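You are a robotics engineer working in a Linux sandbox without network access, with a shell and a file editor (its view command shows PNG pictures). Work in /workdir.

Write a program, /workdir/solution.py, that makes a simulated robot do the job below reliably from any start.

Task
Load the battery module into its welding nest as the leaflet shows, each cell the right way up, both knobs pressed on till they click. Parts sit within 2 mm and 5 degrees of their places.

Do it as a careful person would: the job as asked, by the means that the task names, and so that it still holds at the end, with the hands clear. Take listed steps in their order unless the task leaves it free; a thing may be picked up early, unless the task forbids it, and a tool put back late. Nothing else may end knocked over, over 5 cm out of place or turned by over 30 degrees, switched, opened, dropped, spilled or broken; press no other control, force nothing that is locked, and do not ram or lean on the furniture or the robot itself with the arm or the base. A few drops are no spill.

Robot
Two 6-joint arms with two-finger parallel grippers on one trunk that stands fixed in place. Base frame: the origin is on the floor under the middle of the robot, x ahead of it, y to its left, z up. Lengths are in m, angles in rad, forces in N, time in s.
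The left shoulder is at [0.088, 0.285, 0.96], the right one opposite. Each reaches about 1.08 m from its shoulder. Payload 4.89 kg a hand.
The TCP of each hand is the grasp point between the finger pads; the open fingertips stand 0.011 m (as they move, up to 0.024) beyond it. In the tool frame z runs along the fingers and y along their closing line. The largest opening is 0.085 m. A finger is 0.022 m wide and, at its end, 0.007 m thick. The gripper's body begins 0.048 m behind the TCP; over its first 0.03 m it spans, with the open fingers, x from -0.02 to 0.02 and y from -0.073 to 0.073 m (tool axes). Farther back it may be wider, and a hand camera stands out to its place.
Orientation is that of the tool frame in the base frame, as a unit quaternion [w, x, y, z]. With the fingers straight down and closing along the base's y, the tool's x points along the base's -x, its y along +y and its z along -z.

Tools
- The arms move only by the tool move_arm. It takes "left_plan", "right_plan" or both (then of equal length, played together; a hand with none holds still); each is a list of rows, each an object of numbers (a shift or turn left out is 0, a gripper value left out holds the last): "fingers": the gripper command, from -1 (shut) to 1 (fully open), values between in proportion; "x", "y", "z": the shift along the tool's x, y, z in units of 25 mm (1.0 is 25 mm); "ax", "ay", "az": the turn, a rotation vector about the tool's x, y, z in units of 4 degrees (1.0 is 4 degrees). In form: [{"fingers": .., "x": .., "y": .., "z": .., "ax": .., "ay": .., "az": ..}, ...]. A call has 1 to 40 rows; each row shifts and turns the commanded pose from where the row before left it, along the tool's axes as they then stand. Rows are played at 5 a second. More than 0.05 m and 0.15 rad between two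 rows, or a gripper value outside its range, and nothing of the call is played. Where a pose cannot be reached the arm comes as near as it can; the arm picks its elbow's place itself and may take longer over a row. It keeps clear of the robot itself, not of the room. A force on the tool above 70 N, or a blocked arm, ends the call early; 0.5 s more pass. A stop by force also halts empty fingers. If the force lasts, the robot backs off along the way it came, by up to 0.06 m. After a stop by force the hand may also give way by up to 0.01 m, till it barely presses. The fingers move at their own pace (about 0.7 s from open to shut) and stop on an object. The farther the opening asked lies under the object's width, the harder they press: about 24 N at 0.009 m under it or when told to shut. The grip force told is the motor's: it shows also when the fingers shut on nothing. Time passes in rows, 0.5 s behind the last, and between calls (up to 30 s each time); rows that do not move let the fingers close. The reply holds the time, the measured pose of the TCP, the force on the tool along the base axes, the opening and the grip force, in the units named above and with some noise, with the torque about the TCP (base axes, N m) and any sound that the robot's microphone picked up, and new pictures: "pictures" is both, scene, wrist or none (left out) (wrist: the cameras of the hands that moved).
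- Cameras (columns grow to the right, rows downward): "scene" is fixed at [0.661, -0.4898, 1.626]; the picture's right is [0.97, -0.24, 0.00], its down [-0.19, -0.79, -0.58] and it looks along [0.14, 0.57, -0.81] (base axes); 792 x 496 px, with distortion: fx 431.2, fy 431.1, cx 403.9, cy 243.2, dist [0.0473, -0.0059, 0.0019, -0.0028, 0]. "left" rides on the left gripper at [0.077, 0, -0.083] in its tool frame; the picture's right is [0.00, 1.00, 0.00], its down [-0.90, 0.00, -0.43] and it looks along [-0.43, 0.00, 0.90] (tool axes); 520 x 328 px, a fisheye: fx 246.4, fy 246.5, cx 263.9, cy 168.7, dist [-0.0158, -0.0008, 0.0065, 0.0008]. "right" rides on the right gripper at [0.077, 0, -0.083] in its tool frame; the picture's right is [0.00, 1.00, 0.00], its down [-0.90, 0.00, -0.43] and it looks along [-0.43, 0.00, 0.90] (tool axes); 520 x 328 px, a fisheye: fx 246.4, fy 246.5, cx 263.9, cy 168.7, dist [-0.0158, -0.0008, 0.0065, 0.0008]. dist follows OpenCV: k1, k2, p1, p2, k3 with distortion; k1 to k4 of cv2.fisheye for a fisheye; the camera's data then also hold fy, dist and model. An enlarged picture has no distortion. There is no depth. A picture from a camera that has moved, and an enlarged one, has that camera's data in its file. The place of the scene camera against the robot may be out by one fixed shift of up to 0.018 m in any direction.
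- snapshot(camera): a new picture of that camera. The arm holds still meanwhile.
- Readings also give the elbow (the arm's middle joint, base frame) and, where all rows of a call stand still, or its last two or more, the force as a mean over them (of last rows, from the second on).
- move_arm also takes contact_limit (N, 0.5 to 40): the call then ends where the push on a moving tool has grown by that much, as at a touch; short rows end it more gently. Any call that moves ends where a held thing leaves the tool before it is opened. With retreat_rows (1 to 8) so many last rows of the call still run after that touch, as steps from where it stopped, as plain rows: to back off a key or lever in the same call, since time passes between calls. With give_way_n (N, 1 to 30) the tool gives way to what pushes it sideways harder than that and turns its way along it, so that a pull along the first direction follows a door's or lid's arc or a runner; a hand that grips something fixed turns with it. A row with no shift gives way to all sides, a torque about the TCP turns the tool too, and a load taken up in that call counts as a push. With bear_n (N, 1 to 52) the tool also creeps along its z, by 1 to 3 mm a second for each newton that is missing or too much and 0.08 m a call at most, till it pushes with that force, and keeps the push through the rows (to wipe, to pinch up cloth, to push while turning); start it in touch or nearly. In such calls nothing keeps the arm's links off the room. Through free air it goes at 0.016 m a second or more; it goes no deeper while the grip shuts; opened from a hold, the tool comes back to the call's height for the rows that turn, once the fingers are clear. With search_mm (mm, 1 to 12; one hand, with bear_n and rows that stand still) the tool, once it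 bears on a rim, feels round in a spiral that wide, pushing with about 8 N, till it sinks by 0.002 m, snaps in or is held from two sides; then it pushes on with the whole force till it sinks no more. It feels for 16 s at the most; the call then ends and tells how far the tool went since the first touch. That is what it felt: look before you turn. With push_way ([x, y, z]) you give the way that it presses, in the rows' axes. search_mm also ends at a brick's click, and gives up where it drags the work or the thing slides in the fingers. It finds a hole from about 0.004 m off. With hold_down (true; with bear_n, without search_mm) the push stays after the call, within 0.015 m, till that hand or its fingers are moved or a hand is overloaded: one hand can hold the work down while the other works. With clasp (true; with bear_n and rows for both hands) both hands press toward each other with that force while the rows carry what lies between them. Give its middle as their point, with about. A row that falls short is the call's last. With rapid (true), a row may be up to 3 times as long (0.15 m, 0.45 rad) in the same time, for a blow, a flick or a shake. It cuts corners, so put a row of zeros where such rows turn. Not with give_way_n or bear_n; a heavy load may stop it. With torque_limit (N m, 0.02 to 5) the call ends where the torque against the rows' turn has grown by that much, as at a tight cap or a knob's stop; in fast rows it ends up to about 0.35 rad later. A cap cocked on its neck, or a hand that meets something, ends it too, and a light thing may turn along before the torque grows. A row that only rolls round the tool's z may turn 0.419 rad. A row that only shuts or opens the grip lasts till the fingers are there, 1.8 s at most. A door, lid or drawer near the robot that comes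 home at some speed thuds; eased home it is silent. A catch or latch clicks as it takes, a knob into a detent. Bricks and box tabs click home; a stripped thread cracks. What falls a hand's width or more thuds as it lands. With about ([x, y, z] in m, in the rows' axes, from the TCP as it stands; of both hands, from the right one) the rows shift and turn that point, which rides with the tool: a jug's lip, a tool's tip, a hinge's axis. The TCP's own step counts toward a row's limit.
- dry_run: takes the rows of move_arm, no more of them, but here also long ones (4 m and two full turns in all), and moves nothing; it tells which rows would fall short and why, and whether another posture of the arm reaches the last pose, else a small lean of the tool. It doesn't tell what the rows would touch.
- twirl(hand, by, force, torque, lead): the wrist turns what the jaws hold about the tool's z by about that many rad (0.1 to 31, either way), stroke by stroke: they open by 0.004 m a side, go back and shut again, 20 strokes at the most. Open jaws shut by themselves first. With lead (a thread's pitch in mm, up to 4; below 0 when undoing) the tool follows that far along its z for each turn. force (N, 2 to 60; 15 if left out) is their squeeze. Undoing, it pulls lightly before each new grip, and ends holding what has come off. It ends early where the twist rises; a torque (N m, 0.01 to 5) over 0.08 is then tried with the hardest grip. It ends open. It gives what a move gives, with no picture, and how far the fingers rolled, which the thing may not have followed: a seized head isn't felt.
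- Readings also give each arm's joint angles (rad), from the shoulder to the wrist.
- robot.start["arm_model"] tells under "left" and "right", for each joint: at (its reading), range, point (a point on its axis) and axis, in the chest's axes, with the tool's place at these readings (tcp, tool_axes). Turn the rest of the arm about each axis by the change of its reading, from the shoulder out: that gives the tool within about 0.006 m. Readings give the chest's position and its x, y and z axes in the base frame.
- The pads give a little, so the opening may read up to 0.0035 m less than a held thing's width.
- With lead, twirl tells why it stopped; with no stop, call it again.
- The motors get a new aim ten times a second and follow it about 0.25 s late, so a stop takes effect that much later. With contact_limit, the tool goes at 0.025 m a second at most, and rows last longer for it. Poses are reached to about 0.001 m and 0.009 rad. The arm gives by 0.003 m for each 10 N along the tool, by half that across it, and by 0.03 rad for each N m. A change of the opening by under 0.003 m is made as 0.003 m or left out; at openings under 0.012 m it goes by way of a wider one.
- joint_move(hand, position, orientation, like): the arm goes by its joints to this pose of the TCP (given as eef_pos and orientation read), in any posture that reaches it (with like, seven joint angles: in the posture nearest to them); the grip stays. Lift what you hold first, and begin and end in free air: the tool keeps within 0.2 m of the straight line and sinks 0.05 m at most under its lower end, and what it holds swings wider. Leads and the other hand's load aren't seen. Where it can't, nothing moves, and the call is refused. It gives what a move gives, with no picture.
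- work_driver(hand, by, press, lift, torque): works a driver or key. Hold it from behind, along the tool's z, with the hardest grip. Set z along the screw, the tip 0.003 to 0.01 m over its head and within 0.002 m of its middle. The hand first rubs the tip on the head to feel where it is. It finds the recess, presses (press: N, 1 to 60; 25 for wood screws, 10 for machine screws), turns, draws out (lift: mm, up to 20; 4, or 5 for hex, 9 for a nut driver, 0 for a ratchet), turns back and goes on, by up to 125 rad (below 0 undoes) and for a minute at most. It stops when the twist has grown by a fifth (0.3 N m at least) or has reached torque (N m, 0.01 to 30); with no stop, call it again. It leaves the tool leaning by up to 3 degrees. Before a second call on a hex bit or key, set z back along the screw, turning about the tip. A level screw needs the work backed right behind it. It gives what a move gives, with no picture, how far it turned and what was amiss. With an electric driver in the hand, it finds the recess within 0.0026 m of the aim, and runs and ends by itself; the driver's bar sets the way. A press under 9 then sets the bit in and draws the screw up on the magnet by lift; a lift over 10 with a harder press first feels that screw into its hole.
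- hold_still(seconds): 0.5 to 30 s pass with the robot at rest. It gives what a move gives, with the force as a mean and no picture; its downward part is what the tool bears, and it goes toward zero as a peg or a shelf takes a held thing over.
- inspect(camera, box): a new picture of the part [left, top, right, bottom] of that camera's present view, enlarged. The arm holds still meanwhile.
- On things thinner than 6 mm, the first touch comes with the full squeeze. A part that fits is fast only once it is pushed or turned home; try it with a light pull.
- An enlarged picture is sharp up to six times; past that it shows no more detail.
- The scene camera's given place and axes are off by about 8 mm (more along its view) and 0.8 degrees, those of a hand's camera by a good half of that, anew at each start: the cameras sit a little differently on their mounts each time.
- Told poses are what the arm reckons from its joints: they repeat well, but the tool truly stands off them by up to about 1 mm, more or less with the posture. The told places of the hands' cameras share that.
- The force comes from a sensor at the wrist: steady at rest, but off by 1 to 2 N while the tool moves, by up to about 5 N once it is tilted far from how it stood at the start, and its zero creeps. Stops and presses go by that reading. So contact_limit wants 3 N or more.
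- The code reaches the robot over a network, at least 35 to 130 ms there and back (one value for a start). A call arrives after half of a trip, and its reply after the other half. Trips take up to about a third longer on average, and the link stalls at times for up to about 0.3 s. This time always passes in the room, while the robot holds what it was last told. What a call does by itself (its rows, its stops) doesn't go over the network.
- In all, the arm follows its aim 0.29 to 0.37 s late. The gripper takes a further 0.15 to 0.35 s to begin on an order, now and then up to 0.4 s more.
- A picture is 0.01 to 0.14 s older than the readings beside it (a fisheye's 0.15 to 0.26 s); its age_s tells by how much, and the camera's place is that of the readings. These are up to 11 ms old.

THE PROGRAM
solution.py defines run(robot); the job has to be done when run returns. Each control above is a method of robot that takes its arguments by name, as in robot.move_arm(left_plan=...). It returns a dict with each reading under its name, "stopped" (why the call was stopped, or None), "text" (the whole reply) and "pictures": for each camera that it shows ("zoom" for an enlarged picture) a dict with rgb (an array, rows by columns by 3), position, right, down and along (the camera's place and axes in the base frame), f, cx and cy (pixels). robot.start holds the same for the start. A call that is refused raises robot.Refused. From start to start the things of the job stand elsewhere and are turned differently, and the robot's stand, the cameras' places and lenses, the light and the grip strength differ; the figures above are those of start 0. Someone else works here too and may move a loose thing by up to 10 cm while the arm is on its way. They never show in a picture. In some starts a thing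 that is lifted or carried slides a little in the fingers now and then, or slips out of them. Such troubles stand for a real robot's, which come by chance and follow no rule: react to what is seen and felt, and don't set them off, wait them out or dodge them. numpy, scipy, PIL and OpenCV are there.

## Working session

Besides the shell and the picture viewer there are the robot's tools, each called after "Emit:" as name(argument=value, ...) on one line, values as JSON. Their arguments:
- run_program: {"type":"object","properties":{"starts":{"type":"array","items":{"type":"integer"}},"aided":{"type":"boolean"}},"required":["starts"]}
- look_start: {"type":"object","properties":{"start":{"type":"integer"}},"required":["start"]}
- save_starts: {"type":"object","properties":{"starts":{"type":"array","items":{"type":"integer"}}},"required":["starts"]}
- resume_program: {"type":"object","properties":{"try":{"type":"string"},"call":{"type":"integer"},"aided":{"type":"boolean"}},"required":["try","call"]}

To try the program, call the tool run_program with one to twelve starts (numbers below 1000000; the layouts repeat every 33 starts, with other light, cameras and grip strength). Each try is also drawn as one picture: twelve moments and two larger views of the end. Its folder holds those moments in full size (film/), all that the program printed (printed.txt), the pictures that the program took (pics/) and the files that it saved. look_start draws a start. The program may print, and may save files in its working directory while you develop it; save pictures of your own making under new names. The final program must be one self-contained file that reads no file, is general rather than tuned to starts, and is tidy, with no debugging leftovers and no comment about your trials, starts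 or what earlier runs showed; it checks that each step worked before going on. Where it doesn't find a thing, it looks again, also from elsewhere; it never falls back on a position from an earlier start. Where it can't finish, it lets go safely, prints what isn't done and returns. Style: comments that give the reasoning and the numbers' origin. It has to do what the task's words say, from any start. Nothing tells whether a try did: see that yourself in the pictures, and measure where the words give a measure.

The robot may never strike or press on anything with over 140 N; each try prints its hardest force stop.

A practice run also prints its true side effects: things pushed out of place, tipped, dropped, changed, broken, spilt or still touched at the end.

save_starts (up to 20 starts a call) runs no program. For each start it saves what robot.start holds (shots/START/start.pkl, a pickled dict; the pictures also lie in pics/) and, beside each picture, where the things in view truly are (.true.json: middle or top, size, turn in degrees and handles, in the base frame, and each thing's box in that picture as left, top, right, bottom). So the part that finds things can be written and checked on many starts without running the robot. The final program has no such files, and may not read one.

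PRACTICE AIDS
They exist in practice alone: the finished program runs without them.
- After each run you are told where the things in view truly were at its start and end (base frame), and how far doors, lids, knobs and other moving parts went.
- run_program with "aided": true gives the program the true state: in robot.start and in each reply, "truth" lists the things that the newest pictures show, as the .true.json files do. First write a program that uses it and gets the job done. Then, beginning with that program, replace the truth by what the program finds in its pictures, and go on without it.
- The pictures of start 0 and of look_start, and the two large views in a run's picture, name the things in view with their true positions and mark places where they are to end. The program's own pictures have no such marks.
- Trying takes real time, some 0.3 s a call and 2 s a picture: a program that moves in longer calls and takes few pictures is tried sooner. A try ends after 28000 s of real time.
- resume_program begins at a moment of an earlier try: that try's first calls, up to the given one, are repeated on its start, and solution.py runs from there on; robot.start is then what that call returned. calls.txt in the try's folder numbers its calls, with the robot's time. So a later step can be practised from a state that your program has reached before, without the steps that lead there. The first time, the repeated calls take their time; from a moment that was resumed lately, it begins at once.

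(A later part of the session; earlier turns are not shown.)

Emit:
run_program(starts=[111,112,113,114,115,116,117,118,119,120,121,122])

```text
start 111: the program ran to its end; ended at 949 s after 427 calls; force stops 0; side effects: none; picture: runs/037_start111/film.png
truly, at the start (base frame, m): insulating plate middle [0.781, -0.293, 0.752], turned -90.0 degrees; lower cell frame middle [1.007, -0.325, 0.779], turned -85.0 degrees; upper cell frame middle [0.876, -0.31, 0.758], turned -90.0 degrees; battery cell middle [0.84, 0.339, 0.775], turned 123.0 degrees; battery cell middle [0.906, 0.381, 0.775], turned 154.0 degrees; battery cell middle [0.878, 0.287, 0.775], turned -90.0 degrees; battery cell middle [0.932, 0.287, 0.775], turned -90.0 degrees; battery cell middle [0.878, 0.235, 0.775], turned -90.0 degrees; battery cell middle [0.932, 0.235, 0.775], turned -90.0 degrees; battery cell middle [0.878, 0.183, 0.775], turned -90.0 degrees; battery cell middle [0.932, 0.183, 0.775], turned -90.0 degrees; battery cell middle [0.857, 0.092, 0.775], turned -89.0 degrees; battery cell middle [0.932, 0.131, 0.775], turned -90.0 degrees; bridge bus bar middle [0.732, -0.001, 0.746], turned 49.0 degrees; bridge bus bar middle [0.774, 0.221, 0.746], turned 131.0 degrees; terminal bus bar middle [0.743, -0.104, 0.746], turned -100.0 degrees
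truly, at the end (base frame, m): insulating plate middle [0.885, -0.04, 0.757], turned 90.0 degrees; lower cell frame middle [0.885, -0.04, 0.788], turned -90.0 degrees; upper cell frame middle [0.885, -0.04, 0.825], turned -90.0 degrees; battery cell middle [0.898, 0.012, 0.794], turned 78.0 degrees; battery cell middle [0.898, -0.014, 0.794], turned 41.0 degrees; battery cell middle [0.898, -0.066, 0.794], turned -60.0 degrees; battery cell middle [0.872, -0.014, 0.794], turned -55.0 degrees; battery cell middle [0.872, 0.012, 0.794], turned -51.0 degrees; battery cell middle [0.872, -0.04, 0.794], turned -140.0 degrees; battery cell middle [0.872, -0.066, 0.794], turned 9.0 degrees; battery cell middle [0.898, -0.04, 0.794], turned -29.0 degrees; battery cell middle [0.872, -0.092, 0.794], turned -114.0 degrees; bridge bus bar middle [0.884, -0.001, 0.835], turned -90.0 degrees; bridge bus bar middle [0.885, -0.053, 0.835], turned 90.0 degrees; terminal bus bar middle [0.885, -0.092, 0.835], turned -91.0 degrees; welding mask middle [0.885, -0.04, 0.841], turned 90.0 degrees
The module is loaded and both knobs have clicked.

start 112: the program ran to its end; ended at 2416 s after 885 calls; force stops 0; side effects: none; picture: runs/037_start112/film.png
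truly, at the start (base frame, m): insulating plate middle [0.731, -0.277, 0.752], turned -93.0 degrees; lower cell frame middle [1.003, -0.309, 0.774], turned -51.0 degrees; upper cell frame middle [0.817, -0.242, 0.758], turned -94.0 degrees; battery cell middle [0.797, 0.419, 0.775], turned -53.0 degrees; battery cell middle [1.005, 0.299, 0.775], turned 21.0 degrees; battery cell middle [0.828, 0.337, 0.775], turned -90.0 degrees; battery cell middle [0.882, 0.337, 0.775], turned -90.0 degrees; battery cell middle [0.828, 0.285, 0.775], turned -90.0 degrees; battery cell middle [0.882, 0.285, 0.775], turned -90.0 degrees; battery cell middle [0.828, 0.233, 0.775], turned -90.0 degrees; battery cell middle [0.954, 0.107, 0.775], turned 6.0 degrees; battery cell middle [0.74, 0.162, 0.775], turned 172.0 degrees; battery cell middle [0.882, 0.181, 0.775], turned -90.0 degrees; bridge bus bar middle [0.735, 0.084, 0.746], turned 170.0 degrees; bridge bus bar middle [0.628, -0.209, 0.746], turned -69.0 degrees; terminal bus bar middle [0.667, -0.057, 0.746], turned -124.0 degrees
truly, at the end (base frame, m): insulating plate middle [0.835, 0.01, 0.757], turned 90.0 degrees; lower cell frame middle [0.835, 0.01, 0.788], turned -90.0 degrees; upper cell frame middle [0.817, -0.242, 0.758], turned -94.0 degrees; battery cell middle [0.848, 0.062, 0.794], turned -96.0 degrees; battery cell middle [0.822, -0.016, 0.794], turned -103.0 degrees; battery cell middle [0.848, -0.016, 0.794], turned -4.0 degrees; battery cell middle [0.848, 0.036, 0.794], turned -92.0 degrees; battery cell middle [0.848, -0.042, 0.794], turned -150.0 degrees; battery cell middle [0.822, 0.036, 0.794], turned 180.0 degrees; battery cell middle [0.848, 0.01, 0.794], turned -46.0 degrees; battery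 cell middle [0.822, 0.01, 0.794], turned 65.0 degrees; battery cell middle [0.717, 0.029, 0.775], turned 173.0 degrees; battery cell middle [0.822, 0.062, 0.794], turned 173.0 degrees; bridge bus bar middle [0.735, 0.084, 0.746], turned 170.0 degrees; bridge bus bar middle [0.628, -0.209, 0.746], turned -69.0 degrees; terminal bus bar middle [0.667, -0.057, 0.746], turned -124.0 degrees
Trying again: the battery cell slipped out of the fingers
Trying again: the battery cell slipped out of the fingers
Trying again: the battery cell is no longer where it was
Trying again: the battery cell is no longer where it was
Trying again: no battery cell was found
Trying again: the battery cell is no longer where it was
Trying again: the battery cell is no longer where it was
Trying again: no battery cell was found
Trying again: the battery cell is no longer where it was
Trying again: the battery cell is no longer where it was
Trying again: the battery cell is no longer where it was
Trying again: the battery cell is no longer where it was
Stopped: too many tries. Not done: cell 5 of the front row, upper cell frame, terminal bus bar, left bridge bus bar, middle bridge bus bar, welding mask, left knob, right knob.

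start 113: the program ran to its end; ended at 884 s after 413 calls; force stops 0; side effects: none; picture: runs/037_start113/film.png
truly, at the start (base frame, m): insulating plate middle [0.733, -0.377, 0.752], turned -91.0 degrees; lower cell frame middle [0.949, -0.358, 0.779], turned 78.0 degrees; upper cell frame middle [0.834, -0.447, 0.755], turned -84.0 degrees; battery cell middle [0.828, 0.289, 0.775], turned -90.0 degrees; battery cell middle [0.888, 0.325, 0.775], turned 112.0 degrees; battery cell middle [0.828, 0.237, 0.775], turned -90.0 degrees; battery cell middle [0.882, 0.237, 0.775], turned -90.0 degrees; battery cell middle [0.828, 0.185, 0.775], turned -90.0 degrees; battery cell middle [0.882, 0.185, 0.775], turned -90.0 degrees; battery cell middle [0.828, 0.133, 0.775], turned -90.0 degrees; battery cell middle [0.953, 0.084, 0.775], turned 46.0 degrees; battery cell middle [0.828, 0.081, 0.775], turned -90.0 degrees; battery cell middle [0.882, 0.081, 0.775], turned -90.0 degrees; bridge bus bar middle [0.748, -0.096, 0.746], turned -116.0 degrees; bridge bus bar middle [0.64, 0.019, 0.746], turned -63.0 degrees; terminal bus bar middle [0.905, -0.115, 0.746], turned 13.0 degrees
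truly, at the end (base frame, m): insulating plate middle [0.835, -0.09, 0.757], turned -90.0 degrees; lower cell frame middle [0.835, -0.09, 0.788], turned 90.0 degrees; upper cell frame middle [0.835, -0.09, 0.825], turned -90.0 degrees; battery cell middle [0.848, -0.116, 0.794], turned 0.0 degrees; battery cell middle [0.848, -0.064, 0.794], turned -81.0 degrees; battery cell middle [0.822, -0.038, 0.794], turned -45.0 degrees; battery cell middle [0.822, -0.064, 0.794], turned -9.0 degrees; battery cell middle [0.822, -0.09, 0.794], turned -114.0 degrees; battery cell middle [0.822, -0.116, 0.794], turned -90.0 degrees; battery cell middle [0.848, -0.09, 0.794], turned -60.0 degrees; battery cell middle [0.822, -0.142, 0.794], turned 22.0 degrees; battery cell middle [0.848, -0.038, 0.794], turned -90.0 degrees; battery cell middle [0.848, -0.142, 0.794], turned 165.0 degrees; bridge bus bar middle [0.835, -0.103, 0.835], turned -90.0 degrees; bridge bus bar middle [0.834, -0.051, 0.835], turned -90.0 degrees; terminal bus bar middle [0.834, -0.142, 0.835], turned -90.0 degrees
The module is loaded and both knobs have clicked.

start 114: the program ran to its end; ended at 965 s after 425 calls; force stops 0; side effects: none; picture: runs/037_start114/film.png
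truly, at the start (base frame, m): insulating plate middle [0.743, -0.135, 0.75], turned -86.0 degrees; lower cell frame middle [0.967, -0.269, 0.778], turned -8.0 degrees; upper cell frame middle [0.824, -0.19, 0.758], turned -89.0 degrees; battery cell middle [0.828, 0.439, 0.775], turned -90.0 degrees; battery cell middle [0.933, 0.427, 0.775], turned 43.0 degrees; battery cell middle [0.828, 0.387, 0.775], turned -90.0 degrees; battery cell middle [0.882, 0.387, 0.775], turned -90.0 degrees; battery cell middle [0.828, 0.335, 0.775], turned -90.0 degrees; battery cell middle [0.882, 0.335, 0.775], turned -90.0 degrees; battery cell middle [0.828, 0.283, 0.775], turned -90.0 degrees; battery cell middle [0.882, 0.283, 0.775], turned -90.0 degrees; battery cell middle [0.658, 0.096, 0.775], turned 177.0 degrees; battery cell middle [0.882, 0.231, 0.775], turned -90.0 degrees; bridge bus bar middle [0.709, 0.11, 0.746], turned 0.0 degrees; bridge bus bar middle [0.913, 0.001, 0.746], turned 77.0 degrees; terminal bus bar middle [0.973, -0.123, 0.746], turned -163.0 degrees
truly, at the end (base frame, m): insulating plate middle [0.835, 0.06, 0.757], turned -90.0 degrees; lower cell frame middle [0.835, 0.06, 0.788], turned 90.0 degrees; upper cell frame middle [0.835, 0.06, 0.825], turned -90.0 degrees; battery cell middle [0.848, 0.086, 0.794], turned -75.0 degrees; battery cell middle [0.848, 0.034, 0.794], turned 92.0 degrees; battery cell middle [0.848, 0.112, 0.794], turned -135.0 degrees; battery cell middle [0.822, 0.086, 0.794], turned -37.0 degrees; battery cell middle [0.848, 0.06, 0.794], turned -165.0 degrees; battery cell middle [0.822, 0.06, 0.794], turned -142.0 degrees; battery cell middle [0.822, 0.112, 0.794], turned -52.0 degrees; battery cell middle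 [0.822, 0.034, 0.794], turned -90.0 degrees; battery cell middle [0.848, 0.008, 0.794], turned 162.0 degrees; battery cell middle [0.822, 0.008, 0.794], turned -113.0 degrees; bridge bus bar middle [0.834, 0.047, 0.835], turned -90.0 degrees; bridge bus bar middle [0.835, 0.099, 0.835], turned 90.0 degrees; terminal bus bar middle [0.835, 0.008, 0.835], turned -90.0 degrees
The module is loaded and both knobs have clicked.

start 115: the program ran to its end; ended at 1241 s after 537 calls; force stops 0; side effects: none; picture: runs/037_start115/film.png
truly, at the start (base frame, m): insulating plate middle [0.74, -0.329, 0.752], turned -93.0 degrees; lower cell frame middle [1.027, -0.383, 0.769], turned -114.0 degrees; upper cell frame middle [0.839, -0.294, 0.758], turned -92.0 degrees; battery cell middle [0.828, 0.339, 0.775], turned -90.0 degrees; battery cell middle [0.93, 0.222, 0.775], turned 115.0 degrees; battery cell middle [0.828, 0.287, 0.775], turned -90.0 degrees; battery cell middle [0.977, 0.219, 0.775], turned -10.0 degrees; battery cell middle [0.828, 0.235, 0.775], turned -90.0 degrees; battery cell middle [0.882, 0.235, 0.775], turned -90.0 degrees; battery cell middle [0.828, 0.183, 0.775], turned -90.0 degrees; battery cell middle [0.882, 0.183, 0.775], turned -90.0 degrees; battery cell middle [0.752, 0.07, 0.775], turned 96.0 degrees; battery cell middle [0.882, 0.131, 0.775], turned -90.0 degrees; bridge bus bar middle [0.753, 0.01, 0.746], turned 150.0 degrees; bridge bus bar middle [0.662, -0.082, 0.746], turned -159.0 degrees; terminal bus bar middle [0.934, -0.188, 0.746], turned -135.0 degrees
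truly, at the end (base frame, m): insulating plate middle [0.835, -0.04, 0.757], turned 90.0 degrees; lower cell frame middle [0.835, -0.04, 0.788], turned -90.0 degrees; upper cell frame middle [0.835, -0.04, 0.825], turned -90.0 degrees; battery cell middle [0.848, -0.014, 0.794], turned 0.0 degrees; battery cell middle [0.822, -0.066, 0.794], turned 149.0 degrees; battery cell middle [0.848, -0.066, 0.794], turned -59.0 degrees; battery cell middle [0.822, -0.092, 0.794], turned 88.0 degrees; battery cell middle [0.822, 0.012, 0.794], turned -24.0 degrees; battery cell middle [0.822, -0.014, 0.794], turned 1.0 degrees; battery cell middle [0.848, -0.092, 0.794], turned -61.0 degrees; battery cell middle [0.822, -0.04, 0.794], turned -114.0 degrees; battery cell middle [0.848, 0.012, 0.794], turned 66.0 degrees; battery cell middle [0.848, -0.04, 0.794], turned -173.0 degrees; bridge bus bar middle [0.834, -0.053, 0.835], turned 90.0 degrees; bridge bus bar middle [0.835, -0.001, 0.835], turned 90.0 degrees; terminal bus bar middle [0.835, -0.093, 0.835], turned -90.0 degrees
Trying again: the battery cell slipped out of the fingers
Trying again: the battery cell slipped out of the fingers
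Trying again: the battery cell slipped out of the fingers
Trying again: the battery cell slipped out of the fingers
The module is loaded and both knobs have clicked.

start 116: the program ran to its end; ended at 949 s after 426 calls; force stops 0; side effects: none; picture: runs/037_start116/film.png
truly, at the start (base frame, m): insulating plate middle [0.732, -0.31, 0.752], turned -91.0 degrees; lower cell frame middle [0.942, -0.144, 0.769], turned -90.0 degrees; upper cell frame middle [0.807, -0.307, 0.758], turned -90.0 degrees; battery cell middle [0.828, 0.339, 0.775], turned -90.0 degrees; battery cell middle [1.005, 0.319, 0.775], turned 28.0 degrees; battery cell middle [0.828, 0.287, 0.775], turned -90.0 degrees; battery cell middle [1.011, 0.17, 0.775], turned 136.0 degrees; battery cell middle [0.828, 0.235, 0.775], turned -90.0 degrees; battery cell middle [0.946, 0.256, 0.775], turned -36.0 degrees; battery cell middle [0.828, 0.183, 0.775], turned -90.0 degrees; battery cell middle [0.93, 0.133, 0.775], turned 79.0 degrees; battery cell middle [0.825, 0.087, 0.775], turned -123.0 degrees; battery cell middle [0.882, 0.131, 0.775], turned -90.0 degrees; bridge bus bar middle [0.675, 0.011, 0.746], turned -154.0 degrees; bridge bus bar middle [0.933, 0.047, 0.746], turned 118.0 degrees; terminal bus bar middle [0.635, -0.096, 0.746], turned 165.0 degrees
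truly, at the end (base frame, m): insulating plate middle [0.835, -0.04, 0.757], turned 90.0 degrees; lower cell frame middle [0.835, -0.04, 0.788], turned -90.0 degrees; upper cell frame middle [0.835, -0.04, 0.825], turned -90.0 degrees; battery cell middle [0.848, -0.014, 0.794], turned 120.0 degrees; battery cell middle [0.822, -0.066, 0.794], turned -122.0 degrees; battery cell middle [0.848, -0.066, 0.794], turned -15.0 degrees; battery cell middle [0.822, -0.092, 0.794], turned 83.0 degrees; battery cell middle [0.822, 0.012, 0.794], turned -25.0 degrees; battery cell middle [0.822, -0.014, 0.794], turned -166.0 degrees; battery cell middle [0.848, -0.092, 0.794], turned -60.0 degrees; battery cell middle [0.822, -0.04, 0.794], turned 46.0 degrees; battery cell middle [0.848, -0.04, 0.794], turned -18.0 degrees; bridge bus bar middle [0.834, -0.001, 0.835], turned 90.0 degrees; bridge bus bar middle [0.835, -0.053, 0.835], turned 90.0 degrees; terminal bus bar middle [0.835, -0.093, 0.835], turned -90.0 degrees; welding mask middle [0.835, -0.04, 0.841], turned 90.0 degrees
The module is loaded and both knobs have clicked.

start 117: the program ran to its end; ended at 2385 s after 1026 calls; force stops 0; side effects: none; picture: runs/037_start117/film.png
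truly, at the start (base frame, m): insulating plate middle [0.735, -0.26, 0.752], turned -90.0 degrees; lower cell frame middle [0.929, -0.379, 0.775], turned 83.0 degrees; upper cell frame middle [0.812, -0.259, 0.758], turned -92.0 degrees; battery cell middle [0.844, 0.424, 0.775], turned 121.0 degrees; battery cell middle [1.024, 0.328, 0.775], turned 164.0 degrees; battery cell middle [0.828, 0.337, 0.775], turned -90.0 degrees; battery cell middle [0.963, 0.298, 0.775], turned 97.0 degrees; battery cell middle [0.828, 0.285, 0.775], turned -90.0 degrees; battery cell middle [0.882, 0.285, 0.775], turned -90.0 degrees; battery cell middle [0.828, 0.233, 0.775], turned -90.0 degrees; battery cell middle [0.882, 0.233, 0.775], turned -90.0 degrees; battery cell middle [0.69, 0.082, 0.775], turned 31.0 degrees; battery cell middle [0.882, 0.181, 0.775], turned -90.0 degrees; bridge bus bar middle [0.93, -0.052, 0.746], turned 30.0 degrees; bridge bus bar middle [0.755, 0.028, 0.746], turned -171.0 degrees; terminal bus bar middle [0.718, 0.137, 0.746], turned -108.0 degrees
truly, at the end (base frame, m): insulating plate middle [0.835, 0.01, 0.757], turned 90.0 degrees; lower cell frame middle [0.835, 0.01, 0.788], turned 90.0 degrees; upper cell frame middle [0.835, 0.01, 0.825], turned -90.0 degrees; battery cell middle [0.848, 0.036, 0.794], turned 76.0 degrees; battery cell middle [0.822, -0.042, 0.794], turned 19.0 degrees; battery cell middle [0.848, 0.062, 0.794], turned -135.0 degrees; battery cell middle [0.822, -0.016, 0.794], turned 59.0 degrees; battery cell middle [0.848, -0.016, 0.794], turned -27.0 degrees; battery cell middle [0.822, 0.036, 0.794], turned -37.0 degrees; battery cell middle [0.848, -0.042, 0.794], turned -135.0 degrees; battery cell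 middle [0.822, 0.01, 0.794], turned -7.0 degrees; battery cell middle [0.848, 0.01, 0.794], turned 16.0 degrees; battery cell middle [0.822, 0.062, 0.794], turned 175.0 degrees; bridge bus bar middle [0.834, 0.049, 0.835], turned 90.0 degrees; bridge bus bar middle [0.837, -0.003, 0.837], turned 90.0 degrees; terminal bus bar middle [0.834, -0.042, 0.835], turned -90.0 degrees
Trying again: the battery cell slipped out of the fingers
Trying again: the battery cell slipped out of the fingers
Trying again: the bridge bus bar slipped out of the fingers
Trying again: the bridge bus bar slipped out of the fingers
Trying again: the fingers met something on the way to the bridge bus bar
Trying again: the fingers met something on the way to the bridge bus bar
Trying again: the fingers met something on the way to the bridge bus bar
Trying again: the fingers met something on the way to the bridge bus bar
Trying again: the fingers met something on the way to the bridge bus bar
Trying again: the fingers met something on the way to the bridge bus bar
Trying again: the fingers met something on the way to the bridge bus bar
Stopped: too many tries. Not done: middle bridge bus bar, welding mask, left knob, right knob.

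start 118: the program ran to its end; ended at 2944 s after 1079 calls; force stops 0; side effects: none; picture: runs/037_start118/film.png
truly, at the start (base frame, m): insulating plate middle [0.735, -0.31, 0.752], turned -90.0 degrees; lower cell frame middle [0.628, -0.286, 0.769], turned 81.0 degrees; upper cell frame middle [0.823, -0.344, 0.758], turned -100.0 degrees; battery cell middle [0.828, 0.339, 0.775], turned -90.0 degrees; battery cell middle [0.951, 0.32, 0.775], turned -25.0 degrees; battery cell middle [0.828, 0.287, 0.775], turned -90.0 degrees; battery cell middle [0.924, 0.271, 0.775], turned -34.0 degrees; battery cell middle [0.828, 0.235, 0.775], turned -90.0 degrees; battery cell middle [0.882, 0.235, 0.775], turned -90.0 degrees; battery cell middle [0.828, 0.183, 0.775], turned -90.0 degrees; battery cell middle [0.882, 0.183, 0.775], turned -90.0 degrees; battery cell middle [0.783, 0.116, 0.775], turned -125.0 degrees; battery cell middle [0.882, 0.131, 0.775], turned -90.0 degrees; bridge bus bar middle [0.746, -0.025, 0.746], turned 68.0 degrees; bridge bus bar middle [0.942, -0.196, 0.746], turned -31.0 degrees; terminal bus bar middle [0.934, -0.071, 0.746], turned 127.0 degrees
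truly, at the end (base frame, m): insulating plate middle [0.835, -0.04, 0.757], turned -90.0 degrees; lower cell frame middle [0.835, -0.04, 0.788], turned 90.0 degrees; upper cell frame middle [0.823, -0.344, 0.758], turned -100.0 degrees; battery cell middle [0.848, 0.012, 0.794], turned -134.0 degrees; battery cell middle [0.716, 0.041, 0.775], turned -2.0 degrees; battery cell middle [0.848, -0.014, 0.794], turned -30.0 degrees; battery cell middle [0.848, -0.066, 0.794], turned -41.0 degrees; battery cell middle [0.822, -0.04, 0.794], turned -118.0 degrees; battery cell middle [0.822, -0.014, 0.794], turned -8.0 degrees; battery cell middle [0.848, -0.092, 0.794], turned -57.0 degrees; battery cell middle [0.822, 0.012, 0.794], turned -75.0 degrees; battery cell middle [0.716, 0.041, 0.845], turned -48.0 degrees; battery cell middle [0.848, -0.04, 0.794], turned -165.0 degrees; bridge bus bar middle [0.746, -0.026, 0.746], turned 69.0 degrees; bridge bus bar middle [0.942, -0.196, 0.746], turned -31.0 degrees; terminal bus bar middle [0.715, -0.1, 0.746], turned -90.0 degrees
Trying again: the battery cell slipped out of the fingers
Trying again: the battery cell slipped out of the fingers
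Trying again: the battery cell slipped out of the fingers
Trying again: the battery cell is no longer where it was
Trying again: the battery cell slipped out of the fingers
Trying again: no battery cell was found
Trying again: no battery cell was found
Trying again: no battery cell was found
Trying again: no battery cell was found
Trying again: no battery cell was found
Trying again: no battery cell was found
Trying again: the battery cell is no longer where it was
Trying again: no battery cell was found
Stopped: too many tries. Not done: cell 4 of the front row, cell 5 of the front row, upper cell frame, terminal bus bar, left bridge bus bar, middle bridge bus bar, welding mask, left knob, right knob.

start 119: the program ran to its end; ended at 828 s after 387 calls; force stops 0; side effects: none; picture: runs/037_start119/film.png
truly, at the start (base frame, m): insulating plate middle [0.703, -0.397, 0.748], turned -97.0 degrees; lower cell frame middle [0.937, -0.444, 0.777], turned 74.0 degrees; upper cell frame middle [0.826, -0.51, 0.758], turned -90.0 degrees; battery cell middle [0.798, 0.216, 0.775], turned 169.0 degrees; battery cell middle [0.874, 0.189, 0.775], turned 13.0 degrees; battery cell middle [0.828, 0.087, 0.775], turned -90.0 degrees; battery cell middle [0.918, 0.074, 0.775], turned 154.0 degrees; battery cell middle [0.828, 0.035, 0.775], turned -90.0 degrees; battery cell middle [0.882, 0.035, 0.775], turned -90.0 degrees; battery cell middle [0.828, -0.017, 0.775], turned -90.0 degrees; battery cell middle [0.882, -0.017, 0.775], turned -90.0 degrees; battery cell middle [0.802, -0.113, 0.775], turned 2.0 degrees; battery cell middle [0.893, -0.112, 0.775], turned 65.0 degrees; bridge bus bar middle [0.649, -0.165, 0.746], turned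 173.0 degrees; bridge bus bar middle [0.676, -0.022, 0.746], turned -61.0 degrees; terminal bus bar middle [0.926, -0.202, 0.746], turned 25.0 degrees
truly, at the end (base frame, m): insulating plate middle [0.835, -0.24, 0.757], turned -90.0 degrees; lower cell frame middle [0.835, -0.24, 0.788], turned 90.0 degrees; upper cell frame middle [0.835, -0.24, 0.825], turned -90.0 degrees; battery cell middle [0.848, -0.214, 0.794], turned 55.0 degrees; battery cell middle [0.848, -0.266, 0.794], turned -149.0 degrees; battery cell middle [0.822, -0.214, 0.794], turned -79.0 degrees; battery cell middle [0.822, -0.292, 0.794], turned 62.0 degrees; battery cell middle [0.822, -0.188, 0.794], turned -136.0 degrees; battery cell middle [0.822, -0.266, 0.794], turned 0.0 degrees; battery cell middle [0.848, -0.24, 0.794], turned -91.0 degrees; battery cell middle [0.822, -0.24, 0.794], turned -99.0 degrees; battery cell middle [0.848, -0.188, 0.794], turned 2.0 degrees; battery cell middle [0.848, -0.292, 0.794], turned 5.0 degrees; bridge bus bar middle [0.834, -0.201, 0.835], turned 90.0 degrees; bridge bus bar middle [0.834, -0.253, 0.835], turned -90.0 degrees; terminal bus bar middle [0.835, -0.292, 0.835], turned -90.0 degrees
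The module is loaded and both knobs have clicked.

start 120: the program ran to its end; ended at 850 s after 394 calls; force stops 0; side effects: none; picture: runs/037_start120/film.png
truly, at the start (base frame, m): insulating plate middle [0.746, -0.376, 0.752], turned -92.0 degrees; lower cell frame middle [0.933, -0.433, 0.779], turned -113.0 degrees; upper cell frame middle [0.826, -0.41, 0.758], turned -90.0 degrees; battery cell middle [0.699, 0.233, 0.775], turned -90.0 degrees; battery cell middle [0.962, 0.236, 0.775], turned -106.0 degrees; battery cell middle [0.828, 0.187, 0.775], turned -90.0 degrees; battery cell middle [0.882, 0.187, 0.775], turned -90.0 degrees; battery cell middle [0.828, 0.135, 0.775], turned -90.0 degrees; battery cell middle [0.95, 0.12, 0.775], turned 180.0 degrees; battery cell middle [0.828, 0.083, 0.775], turned -90.0 degrees; battery cell middle [0.882, 0.083, 0.775], turned -90.0 degrees; battery cell middle [0.776, 0.013, 0.775], turned -178.0 degrees; battery cell middle [0.882, 0.031, 0.775], turned -90.0 degrees; bridge bus bar middle [0.64, -0.392, 0.746], turned 142.0 degrees; bridge bus bar middle [0.974, -0.186, 0.746], turned 26.0 degrees; terminal bus bar middle [0.835, -0.285, 0.746], turned -97.0 degrees
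truly, at the end (base frame, m): insulating plate middle [0.835, -0.14, 0.757], turned -90.0 degrees; lower cell frame middle [0.835, -0.14, 0.788], turned -90.0 degrees; upper cell frame middle [0.835, -0.14, 0.825], turned -90.0 degrees; battery cell middle [0.848, -0.114, 0.794], turned -15.0 degrees; battery cell middle [0.822, -0.166, 0.794], turned 1.0 degrees; battery cell middle [0.848, -0.166, 0.794], turned -30.0 degrees; battery cell middle [0.822, -0.114, 0.794], turned -81.0 degrees; battery cell middle [0.822, -0.088, 0.794], turned -97.0 degrees; battery cell middle [0.822, -0.192, 0.794], turned 170.0 degrees; battery cell middle [0.848, -0.14, 0.794], turned -75.0 degrees; battery cell middle [0.822, -0.14, 0.794], turned -82.0 degrees; battery cell middle [0.848, -0.088, 0.794], turned -178.0 degrees; battery cell middle [0.848, -0.192, 0.794], turned 135.0 degrees; bridge bus bar middle [0.835, -0.101, 0.835], turned 90.0 degrees; bridge bus bar middle [0.835, -0.153, 0.835], turned 90.0 degrees; terminal bus bar middle [0.835, -0.193, 0.835], turned -90.0 degrees
The module is loaded and both knobs have clicked.

start 121: the program ran to its end; ended at 898 s after 409 calls; force stops 0; side effects: none; picture: runs/037_start121/film.png
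truly, at the start (base frame, m): insulating plate middle [0.797, -0.31, 0.752], turned -88.0 degrees; lower cell frame middle [1.086, -0.352, 0.769], turned -100.0 degrees; upper cell frame middle [0.876, -0.31, 0.758], turned -90.0 degrees; battery cell middle [0.878, 0.339, 0.775], turned -90.0 degrees; battery cell middle [0.845, 0.463, 0.775], turned 93.0 degrees; battery cell middle [0.878, 0.287, 0.775], turned -90.0 degrees; battery cell middle [0.932, 0.287, 0.775], turned -90.0 degrees; battery cell middle [0.878, 0.235, 0.775], turned -90.0 degrees; battery cell middle [0.932, 0.235, 0.775], turned -90.0 degrees; battery cell middle [0.878, 0.183, 0.775], turned -90.0 degrees; battery cell middle [0.932, 0.183, 0.775], turned -90.0 degrees; battery cell middle [0.878, 0.131, 0.775], turned -90.0 degrees; battery cell middle [0.932, 0.131, 0.775], turned -90.0 degrees; bridge bus bar middle [1.016, 0.146, 0.746], turned 46.0 degrees; bridge bus bar middle [0.787, -0.013, 0.746], turned -73.0 degrees; terminal bus bar middle [0.659, 0.003, 0.746], turned -24.0 degrees
truly, at the end (base frame, m): insulating plate middle [0.885, -0.04, 0.757], turned -90.0 degrees; lower cell frame middle [0.885, -0.04, 0.788], turned -90.0 degrees; upper cell frame middle [0.885, -0.04, 0.825], turned -90.0 degrees; battery cell middle [0.898, -0.014, 0.794], turned -90.0 degrees; battery cell middle [0.898, 0.012, 0.794], turned 33.0 degrees; battery cell middle [0.898, -0.066, 0.794], turned -60.0 degrees; battery cell middle [0.872, -0.014, 0.794], turned -52.0 degrees; battery cell middle [0.872, 0.012, 0.794], turned -53.0 degrees; battery cell middle [0.872, -0.04, 0.794], turned -143.0 degrees; battery cell middle [0.898, -0.092, 0.794], turned -60.0 degrees; battery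 cell middle [0.872, -0.066, 0.794], turned -135.0 degrees; battery cell middle [0.872, -0.092, 0.794], turned -115.0 degrees; bridge bus bar middle [0.885, -0.053, 0.835], turned 90.0 degrees; bridge bus bar middle [0.885, -0.002, 0.835], turned -90.0 degrees; terminal bus bar middle [0.885, -0.093, 0.835], turned -90.0 degrees; welding mask middle [0.885, -0.04, 0.841], turned 90.0 degrees
The module is loaded and both knobs have clicked.

start 122: the program ran to its end; ended at 933 s after 418 calls; force stops 0; side effects: none; picture: runs/037_start122/film.png
truly, at the start (base frame, m): insulating plate middle [0.735, -0.36, 0.752], turned -90.0 degrees; lower cell frame middle [1.035, -0.388, 0.775], turned 14.0 degrees; upper cell frame middle [0.826, -0.368, 0.758], turned -86.0 degrees; battery cell middle [0.828, 0.289, 0.775], turned -90.0 degrees; battery cell middle [0.888, 0.333, 0.775], turned -52.0 degrees; battery cell middle [0.828, 0.237, 0.775], turned -90.0 degrees; battery cell middle [0.882, 0.237, 0.775], turned -90.0 degrees; battery cell middle [0.828, 0.185, 0.775], turned -90.0 degrees; battery cell middle [0.882, 0.185, 0.775], turned -90.0 degrees; battery cell middle [0.828, 0.133, 0.775], turned -90.0 degrees; battery cell middle [0.882, 0.133, 0.775], turned -90.0 degrees; battery cell middle [0.828, 0.081, 0.775], turned -90.0 degrees; battery cell middle [0.882, 0.081, 0.775], turned -90.0 degrees; bridge bus bar middle [0.922, -0.029, 0.746], turned 109.0 degrees; bridge bus bar middle [0.633, -0.368, 0.746], turned 71.0 degrees; terminal bus bar middle [0.747, 0.032, 0.746], turned 49.0 degrees
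truly, at the end (base frame, m): insulating plate middle [0.835, -0.09, 0.757], turned -90.0 degrees; lower cell frame middle [0.835, -0.09, 0.788], turned 90.0 degrees; upper cell frame middle [0.835, -0.09, 0.825], turned -90.0 degrees; battery cell middle [0.848, -0.116, 0.794], turned -8.0 degrees; battery cell middle [0.848, -0.064, 0.794], turned -53.0 degrees; battery cell middle [0.822, -0.038, 0.794], turned -44.0 degrees; battery cell middle [0.822, -0.064, 0.794], turned -9.0 degrees; battery cell middle [0.822, -0.09, 0.794], turned -115.0 degrees; battery cell middle [0.822, -0.116, 0.794], turned -77.0 degrees; battery cell middle [0.848, -0.09, 0.794], turned -45.0 degrees; battery cell middle [0.822, -0.142, 0.794], turned -115.0 degrees; battery cell middle [0.848, -0.038, 0.794], turned -75.0 degrees; bridge bus bar middle [0.835, -0.051, 0.835], turned 90.0 degrees; bridge bus bar middle [0.835, -0.103, 0.835], turned 90.0 degrees; terminal bus bar middle [0.835, -0.143, 0.835], turned -90.0 degrees; welding mask middle [0.835, -0.09, 0.841], turned -90.0 degrees
The module is loaded and both knobs have clicked.
```

```bash
cd /workdir; grep -av "^ *[0-9]* c[0-9]* t[0-9]*    " runs/037_start112/log.txt | grep -an "" | sed -n '/MISHAP/,$p' | grep -av "found \(knob\|bridge\|terminal\|upper\|welding\)" | cut -c1-200 | head -120
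```

```text
81: 434 c142 t338 MISHAP the battery cell slipped out of the fingers
84: 458 c159 t362 found battery cell (828.5 285.6 740.0) yaw 0.0 tilt 0.0 score 0.89 merit 0.74 sure inf
85: 458 c159 t362 found battery cell (827.8 338.4 740.0) yaw -0.0 tilt 0.0 score 0.90 merit 0.74 sure inf
86: 458 c159 t362 found battery cell (882.6 285.4 740.0) yaw -0.0 tilt 0.1 score 0.90 merit 0.74 sure inf
87: 458 c159 t362 found battery cell (828.4 233.5 740.0) yaw 0.0 tilt 0.0 score 0.88 merit 0.74 sure inf
88: 458 c159 t362 found battery cell (882.4 181.3 740.0) yaw 0.0 tilt 0.0 score 0.88 merit 0.74 sure inf
89: 458 c159 t362 found battery cell (954.6 107.8 740.0) yaw -0.0 tilt 0.2 score 0.73 merit 0.73 sure inf
90: 458 c159 t362 found battery cell (1004.5 300.9 740.0) yaw -0.0 tilt 0.2 score 0.71 merit 0.71 sure inf
91: 459 c159 t362 found battery cell (719.7 171.1 750.2) yaw -154.2 tilt 91.3 score 0.78 merit 0.78 sure inf
97: 461 c159 t362 === checkpoint cell 3 of the back row
98: 471 c159 t362 fetch battery cell (719.7 171.1 750.2) yaw -154.2 tilt 91.3 left G(-16 -0 25) pitch -34 heading -152 open 33 gap 0.0 cost 0.20+0.45
99: 480 c161 t382 fit sight battery cell score 0.87 merit 0.87 n 134 moved [-0.5 1.4 -0.2 | 0.87 -1.41 -0.04] err [0.4 0.1 0.3 | 0.22 0.25 0.30] (718.9 172.3 750.7) yaw 27.1 tilt 89.9 pics [161]
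100: 486 c164 t391 set down (716.0 29.0 810.0) yaw -120.3 tilt 180.0 left G(-16 -0 25) pitch 55 heading -120 open 33 gap 0.0 cost 0.20+0.27
101: 490 c166 t397 fit load battery cell score 0.92 merit 0.86 n 91 moved [-0.1 0.0 1.0 | -0.04 -0.53 0.00] err [0.4 0.2 0.8 | 0.34 0.33 0.60] (715.4 28.0 896.6) yaw -119.9 tilt 179.0 pics [166]
102: 499 c170 t407 fit sight battery cell score 0.76 merit 0.76 n 96 moved [-0.7 -0.5 -0.0 | 0.05 -0.06 0.00] err [0.2 0.2 0.5 | 0.23 0.21 4.00] (716.8 29.3 810.0) yaw -120.3 tilt 179.9 pics [170]
103: 499 c170 t407 === checkpoint cell 3 of the back row
104: 502 c170 t407 fetch battery cell (828.4 233.5 740.0) yaw 0.0 tilt 0.0 left G(-3 0 82) pitch 10 heading -135 open 33 gap 0.0 cost 0.16+0.16
105: 506 c172 t413 fit sight battery cell score 0.97 merit 0.81 n 61 moved [0.1 0.4 0.1 | -0.01 -0.00 -0.00] err [0.4 0.4 0.7 | 0.28 0.28 4.00] (828.4 233.9 740.1) yaw -0.0 tilt 0.0 pics [172]
106: 511 c175 t422 put cell 3 of the back row left G(-4 0 83) pitch 10 heading -90 open 33 gap 0.0 cost 0.00+0.73
107: 515 c177 t426 fit load battery cell score 0.99 merit 0.88 n 75 moved [0.3 -0.2 0.6 | -0.09 0.22 -0.00] err [0.5 0.2 1.5 | 0.26 0.53 0.60] (847.0 9.5 877.3) yaw -90.3 tilt 0.4 pics [177]
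108: 515 c177 t426 fit stack stack score 0.89 merit 0.58 n 324 moved [-1.6 1.0 0.0 | 0.00 0.00 0.05] err [0.2 0.1 0.6 | 0.05 0.05 0.14] (835.3 10.6 755.7) yaw -90.2 tilt 0.0 pics [177]
109: 519 c179 t430 fit load battery cell score 1.00 merit 0.89 n 75 moved [0.3 -0.1 0.9 | -0.13 0.18 -0.00] err [0.4 0.2 1.4 | 0.25 0.51 0.60] (848.4 9.4 790.5) yaw -90.4 tilt 0.1 pics [179]
110: 519 c179 t430 fit stack stack score 0.93 merit 0.51 n 240 moved [-1.6 0.8 -0.2 | 0.00 0.00 0.07] err [0.1 0.1 0.4 | 0.05 0.05 0.11] (835.1 10.5 755.5) yaw -90.2 tilt 0.0 pics [179]
111: 530 c182 t438 height 1.0 gap 0.0 off [0.1 -0.0 0.0 | -0.05 0.01 0.15]
112: 534 c185 t442 fit seated battery cell score 0.93 merit 0.79 n 61 moved [0.1 0.0 1.4 | 0.11 0.12 0.00] err [0.9 0.5 2.3 | 0.47 0.82 1.50] (848.2 10.4 761.0) yaw -90.2 tilt 0.2 pics [185]
113: 534 c185 t442 === checkpoint cell 4 of the back row
114: 534 c185 t442 fetch battery cell (827.8 338.4 740.0) yaw -0.0 tilt 0.0 left G(0 0 81) pitch -0 heading -75 open 33 gap 0.0 cost 0.00+0.23
115: 537 c187 t446 fit sight battery cell score 0.95 merit 0.79 n 64 moved [0.1 -0.6 0.1 | 0.02 -0.03 0.00] err [0.3 0.5 0.7 | 0.29 0.27 4.00] (827.9 337.8 740.0) yaw 0.0 tilt 0.1 pics [187]
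116: 542 c190 t454 MISHAP the battery cell slipped out of the fingers
119: 585 c208 t478 found battery cell (954.8 107.1 740.0) yaw 0.0 tilt 0.3 score 0.76 merit 0.76 sure inf
120: 585 c208 t478 found battery cell (882.7 181.7 740.0) yaw -0.0 tilt 0.0 score 0.90 merit 0.75 sure inf
121: 585 c208 t478 found battery cell (881.7 286.0 740.0) yaw -0.0 tilt 0.1 score 0.91 merit 0.75 sure inf
122: 585 c208 t478 found battery cell (827.7 337.9 740.0) yaw 0.0 tilt 0.0 score 0.88 merit 0.74 sure inf
123: 585 c208 t478 found battery cell (827.5 286.1 740.0) yaw 0.0 tilt 0.0 score 0.89 merit 0.74 sure inf
124: 585 c208 t478 found battery cell (1006.6 300.0 740.0) yaw 0.0 tilt 0.3 score 0.67 merit 0.64 sure inf
130: 648 c211 t516 fit seated battery cell score 0.00 merit 0.00 n 74 moved [0.0 0.0 0.0 | 0.00 0.00 0.00] err [1.0 1.0 5.0 | 1.50 1.50 1.50] (847.1 -16.8 829.4) yaw 89.6 tilt 180.0 pics [211]
131: 650 c213 t518 fit seated battery cell score 0.05 merit 0.05 n 75 moved [0.4 -0.0 -3.6 | 0.00 0.06 0.00] err [0.9 1.0 2.8 | 1.50 1.50 1.50] (847.0 -16.4 833.0) yaw 89.6 tilt 179.9 pics [213]
134: 680 c230 t543 found battery cell (1005.0 299.5 740.0) yaw -0.0 tilt 0.2 score 0.76 merit 0.76 sure inf
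135: 680 c230 t543 found battery cell (881.9 285.3 740.0) yaw -0.0 tilt 0.2 score 0.91 merit 0.75 sure inf
136: 680 c230 t543 found battery cell (828.3 286.0 740.0) yaw 0.0 tilt 0.0 score 0.91 merit 0.75 sure inf
137: 680 c230 t543 found battery cell (827.9 337.3 740.0) yaw -0.0 tilt 0.1 score 0.90 merit 0.74 sure inf
138: 680 c230 t543 found battery cell (882.1 181.5 740.0) yaw 0.0 tilt 0.0 score 0.86 merit 0.72 sure inf
139: 680 c230 t543 found battery cell (954.0 107.8 740.0) yaw 0.0 tilt 0.1 score 0.71 merit 0.71 sure inf
147: 833 c248 t597 found battery cell (954.8 107.1 740.0) yaw 0.0 tilt 0.3 score 0.77 merit 0.77 sure inf
148: 833 c248 t597 found battery cell (1005.0 299.5 740.0) yaw -0.0 tilt 0.2 score 0.76 merit 0.76 sure inf
149: 833 c248 t597 found battery cell (828.3 286.0 740.0) yaw 0.0 tilt 0.0 score 0.91 merit 0.75 sure inf
150: 833 c248 t597 found battery cell (827.9 337.3 740.0) yaw -0.0 tilt 0.1 score 0.90 merit 0.74 sure inf
151: 833 c248 t597 found battery cell (882.9 285.8 740.0) yaw 0.0 tilt 0.0 score 0.90 merit 0.74 sure inf
152: 833 c248 t597 found battery cell (882.5 181.8 740.0) yaw 0.0 tilt 0.1 score 0.88 merit 0.74 sure inf
160: 938 c266 t651 found battery cell (1005.0 299.5 740.0) yaw -0.0 tilt 0.2 score 0.76 merit 0.76 sure inf
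161: 938 c266 t651 found battery cell (827.9 286.1 740.0) yaw 0.0 tilt 0.0 score 0.90 merit 0.75 sure inf
162: 938 c266 t651 found battery cell (827.9 337.3 740.0) yaw -0.0 tilt 0.1 score 0.90 merit 0.74 sure inf
163: 938 c266 t651 found battery cell (882.9 285.8 740.0) yaw 0.0 tilt 0.0 score 0.90 merit 0.74 sure inf
164: 938 c266 t651 found battery cell (882.5 181.8 740.0) yaw 0.0 tilt 0.1 score 0.88 merit 0.74 sure inf
165: 938 c266 t651 found battery cell (954.0 107.8 740.0) yaw 0.0 tilt 0.1 score 0.71 merit 0.71 sure inf
171: 991 c266 t651 found battery cell (844.5 67.1 779.0) yaw 0.0 tilt 0.5 score 0.57 merit 0.54 sure inf
172: 991 c266 t651 === checkpoint cell 4 of the back row
173:1000 c266 t651 fetch battery cell (844.5 67.1 779.0) yaw 0.0 tilt 0.5 left G(3 0 82) pitch -10 heading 135 open 33 gap 0.0 cost 0.16+0.28
174:1017 c268 t683 fit sight battery cell score 0.48 merit 0.39 n 62 moved [-1.4 1.8 -1.0 | -0.70 -1.21 -0.00] err [1.7 2.2 2.8 | 1.83 1.54 3.00] (843.1 69.0 778.0) yaw -0.0 tilt 1.2 pics [268]
175:1017 c268 t683 MISHAP the battery cell is no longer where it was
178:1049 c286 t712 found battery cell (828.8 286.3 740.0) yaw 0.0 tilt 0.1 score 0.91 merit 0.75 sure inf
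179:1049 c286 t712 found battery cell (882.9 286.1 740.0) yaw 0.0 tilt 0.1 score 0.91 merit 0.75 sure inf
180:1049 c286 t712 found battery cell (828.1 338.6 740.0) yaw 0.0 tilt 0.1 score 0.90 merit 0.74 sure inf
181:1049 c286 t712 found battery cell (882.6 181.7 740.0) yaw 0.0 tilt 0.0 score 0.86 merit 0.72 sure inf
182:1049 c286 t712 found battery cell (1004.8 300.4 740.0) yaw -0.0 tilt 0.1 score 0.72 merit 0.72 sure inf
183:1049 c286 t712 found battery cell (954.6 108.0 740.0) yaw -0.0 tilt 0.0 score 0.67 merit 0.67 sure inf
189:1179 c289 t750 fit seated battery cell score 0.00 merit 0.00 n 74 moved [0.0 0.0 0.0 | 0.00 0.00 0.00] err [1.0 1.0 5.0 | 1.50 1.50 1.50] (847.1 -16.8 829.4) yaw 89.6 tilt 180.0 pics [289]
190:1182 c291 t752 fit seated battery cell score 0.04 merit 0.03 n 76 moved [0.4 -0.0 -3.2 | 0.00 0.05 -0.00] err [0.9 1.0 2.8 | 1.50 1.50 1.50] (847.0 -16.4 832.6) yaw 89.6 tilt 179.9 pics [291]
193:1205 c308 t775 found battery cell (828.6 286.3 740.0) yaw -0.0 tilt 0.1 score 0.91 merit 0.76 sure inf
194:1205 c308 t775 found battery cell (827.7 338.1 740.0) yaw -0.0 tilt 0.0 score 0.90 merit 0.74 sure inf
195:1205 c308 t775 found battery cell (882.8 286.2 740.0) yaw -0.0 tilt 0.0 score 0.90 merit 0.74 sure inf
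196:1205 c308 t775 found battery cell (882.5 182.0 740.0) yaw 0.0 tilt 0.0 score 0.88 merit 0.74 sure inf
197:1205 c308 t775 found battery cell (1004.2 300.0 740.0) yaw -0.0 tilt 0.2 score 0.72 merit 0.72 sure inf
198:1205 c308 t775 found battery cell (954.3 105.9 739.9) yaw 0.0 tilt 0.2 score 0.65 merit 0.65 sure inf
204:1238 c308 t775 found battery cell (837.4 71.7 779.2) yaw -0.0 tilt 0.5 score 0.59 merit 0.51 sure inf
205:1238 c308 t775 === checkpoint cell 4 of the back row
206:1247 c308 t775 fetch battery cell (837.4 71.7 779.2) yaw -0.0 tilt 0.5 left G(0 0 81) pitch 0 heading 120 open 33 gap 0.0 cost 0.00+0.40
207:1268 c310 t808 fit sight battery cell score 0.35 merit 0.30 n 72 moved [4.5 -0.3 0.4 | 1.03 1.64 0.01] err [2.1 2.5 2.8 | 2.14 1.74 3.00] (841.9 71.4 779.6) yaw 0.0 tilt 2.2 pics [310]
208:1268 c310 t808 MISHAP the battery cell is no longer where it was
211:1324 c328 t833 found battery cell (882.4 182.1 740.0) yaw -0.0 tilt 0.0 score 0.89 merit 0.74 sure inf
212:1324 c328 t833 found battery cell (828.0 286.4 740.0) yaw 0.0 tilt 0.0 score 0.89 merit 0.74 sure inf
213:1324 c328 t833 found battery cell (882.2 286.3 740.0) yaw -0.0 tilt 0.1 score 0.89 merit 0.73 sure inf
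214:1324 c328 t833 found battery cell (828.2 338.2 740.0) yaw -0.0 tilt 0.1 score 0.87 merit 0.72 sure inf
215:1324 c328 t833 found battery cell (954.4 107.6 740.0) yaw 0.0 tilt 0.2 score 0.71 merit 0.71 sure inf
216:1324 c328 t833 found battery cell (1005.1 300.4 740.0) yaw 0.0 tilt 0.0 score 0.69 merit 0.69 sure inf
222:1413 c331 t871 fit seated battery cell score 0.00 merit 0.00 n 74 moved [0.0 0.0 0.0 | 0.00 -0.00 0.00] err [1.0 1.0 5.0 | 1.50 1.50 1.50] (847.1 -16.8 829.4) yaw 89.6 tilt 180.0 pics [331]
223:1416 c333 t873 fit seated battery cell score 0.04 merit 0.03 n 76 moved [0.3 -0.1 -2.5 | 0.01 0.04 0.00] err [0.9 1.0 3.4 | 1.50 1.50 1.50] (847.0 -16.5 831.9) yaw 89.6 tilt 180.0 pics [333]
226:1441 c350 t898 found battery cell (829.0 286.3 740.0) yaw 0.0 tilt 0.1 score 0.91 merit 0.75 sure inf
227:1441 c350 t898 found battery cell (883.0 286.1 740.0) yaw 0.0 tilt 0.0 score 0.91 merit 0.75 sure inf
228:1441 c350 t898 found battery cell (954.5 107.3 740.0) yaw -0.0 tilt 0.3 score 0.74 merit 0.74 sure inf
229:1441 c350 t898 found battery cell (827.9 338.3 740.0) yaw -0.0 tilt 0.1 score 0.90 merit 0.74 sure inf
230:1441 c350 t898 found battery cell (882.5 181.8 740.0) yaw -0.0 tilt 0.0 score 0.88 merit 0.74 sure inf
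231:1441 c350 t898 found battery cell (1004.8 300.7 740.0) yaw -0.0 tilt 0.2 score 0.72 merit 0.72 sure inf
239:1583 c368 t952 found battery cell (829.0 286.3 740.0) yaw 0.0 tilt 0.1 score 0.91 merit 0.75 sure inf
240:1583 c368 t952 found battery cell (883.0 286.1 740.0) yaw 0.0 tilt 0.0 score 0.91 merit 0.75 sure inf
241:1583 c368 t952 found battery cell (954.5 107.3 740.0) yaw -0.0 tilt 0.3 score 0.74 merit 0.74 sure inf
242:1583 c368 t952 found battery cell (827.9 338.3 740.0) yaw -0.0 tilt 0.1 score 0.90 merit 0.74 sure inf
243:1583 c368 t952 found battery cell (882.5 181.8 740.0) yaw -0.0 tilt 0.0 score 0.88 merit 0.74 sure inf
244:1583 c368 t952 found battery cell (1004.8 300.7 740.0) yaw -0.0 tilt 0.2 score 0.72 merit 0.72 sure inf
252:1719 c386 t1005 found battery cell (954.5 107.3 740.0) yaw -0.0 tilt 0.3 score 0.74 merit 0.74 sure inf
253:1719 c386 t1005 found battery cell (827.9 338.3 740.0) yaw -0.0 tilt 0.1 score 0.90 merit 0.74 sure inf
254:1719 c386 t1005 found battery cell (828.4 286.0 740.0) yaw -0.0 tilt 0.0 score 0.89 merit 0.74 sure inf
255:1719 c386 t1005 found battery cell (882.6 285.9 740.0) yaw 0.0 tilt 0.1 score 0.90 merit 0.74 sure inf
256:1719 c386 t1005 found battery cell (882.5 181.8 740.0) yaw -0.0 tilt 0.0 score 0.88 merit 0.74 sure inf
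257:1719 c386 t1005 found battery cell (1004.8 300.7 740.0) yaw -0.0 tilt 0.2 score 0.72 merit 0.72 sure inf
263:1812 c386 t1005 === checkpoint cell 4 of the back row
264:1824 c386 t1005 fetch battery cell (827.9 338.3 740.0) yaw -0.0 tilt 0.1 left G(0 0 81) pitch -0 heading -165 open 33 gap 0.0 cost 0.00+0.24
265:1837 c388 t1038 fit sight battery cell score 0.95 merit 0.79 n 64 moved [0.8 -0.6 0.1 | 0.07 0.01 -0.00] err [0.5 0.3 0.7 | 0.26 0.29 4.00] (828.7 337.7 740.0) yaw -0.0 tilt 0.1 pics [388]
266:1850 c394 t1057 fit offer battery cell score 0.80 merit 0.78 n 109 moved [-2.3 2.7 1.2 | 0.64 0.82 -0.00] err [1.0 0.1 1.2 | 0.26 0.52 3.00] (726.0 -132.8 923.5) yaw 105.0 tilt 75.8 pics [394]
267:1856 c398 t1066 put cell 4 of the back row right G(-4 0 -12) pitch -10 heading -105 open 33 gap 0.0 cost 0.00+0.51
268:1863 c401 t1075 fit load battery cell score 0.77 merit 0.68 n 97 moved [1.4 -0.1 0.8 | -0.06 -0.90 0.00] err [1.0 0.2 0.8 | 0.31 0.57 0.60] (847.1 -15.3 946.7) yaw 74.7 tilt 179.4 pics [401]
269:1863 c401 t1075 fit stack stack score 0.94 merit 0.59 n 312 moved [-0.4 0.3 -0.3 | 0.00 0.00 -0.05] err [0.2 0.1 0.5 | 0.05 0.05 0.10] (834.6 9.4 755.3) yaw -90.4 tilt 0.0 pics [401]
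270:1867 c403 t1081 fit load battery cell score 0.90 merit 0.79 n 97 moved [0.4 0.0 0.3 | -0.02 -0.28 -0.00] err [0.9 0.2 0.8 | 0.26 0.51 0.60] (846.9 -16.2 857.9) yaw 74.6 tilt 179.5 pics [403]
271:1867 c403 t1081 fit stack stack score 0.90 merit 0.56 n 323 moved [-0.5 0.4 -0.5 | -0.00 0.00 -0.10] err [0.2 0.1 0.3 | 0.05 0.05 0.09] (834.8 9.5 755.1) yaw -90.4 tilt 0.0 pics [403]
272:1878 c406 t1088 height -1.3 gap 0.0 off [-0.1 0.1 0.0 | -0.04 0.31 -0.14]
273:1884 c409 t1092 fit seated battery cell score 0.78 merit 0.66 n 78 moved [0.0 -0.5 0.4 | 0.07 -0.12 0.00] err [0.8 0.3 1.5 | 0.60 1.33 1.50] (847.1 -16.6 828.7) yaw 89.6 tilt 179.9 pics [409]
274:1884 c409 t1092 === checkpoint cell 5 of the back row
275:1885 c409 t1092 fetch battery cell (828.4 286.0 740.0) yaw -0.0 tilt 0.0 left G(6 0 82) pitch -20 heading 165 open 33 gap 0.0 cost 0.64+0.31
276:1891 c412 t1101 fit sight battery cell score 0.97 merit 0.81 n 72 moved [0.4 -0.6 0.1 | 0.06 -0.02 -0.00] err [0.6 0.3 0.6 | 0.25 0.29 4.00] (828.8 285.4 740.1) yaw -0.0 tilt 0.1 pics [412]
277:1897 c415 t1110 put cell 5 of the back row left G(6 0 83) pitch -20 heading 105 open 33 gap 0.0 cost 0.00+0.74
```

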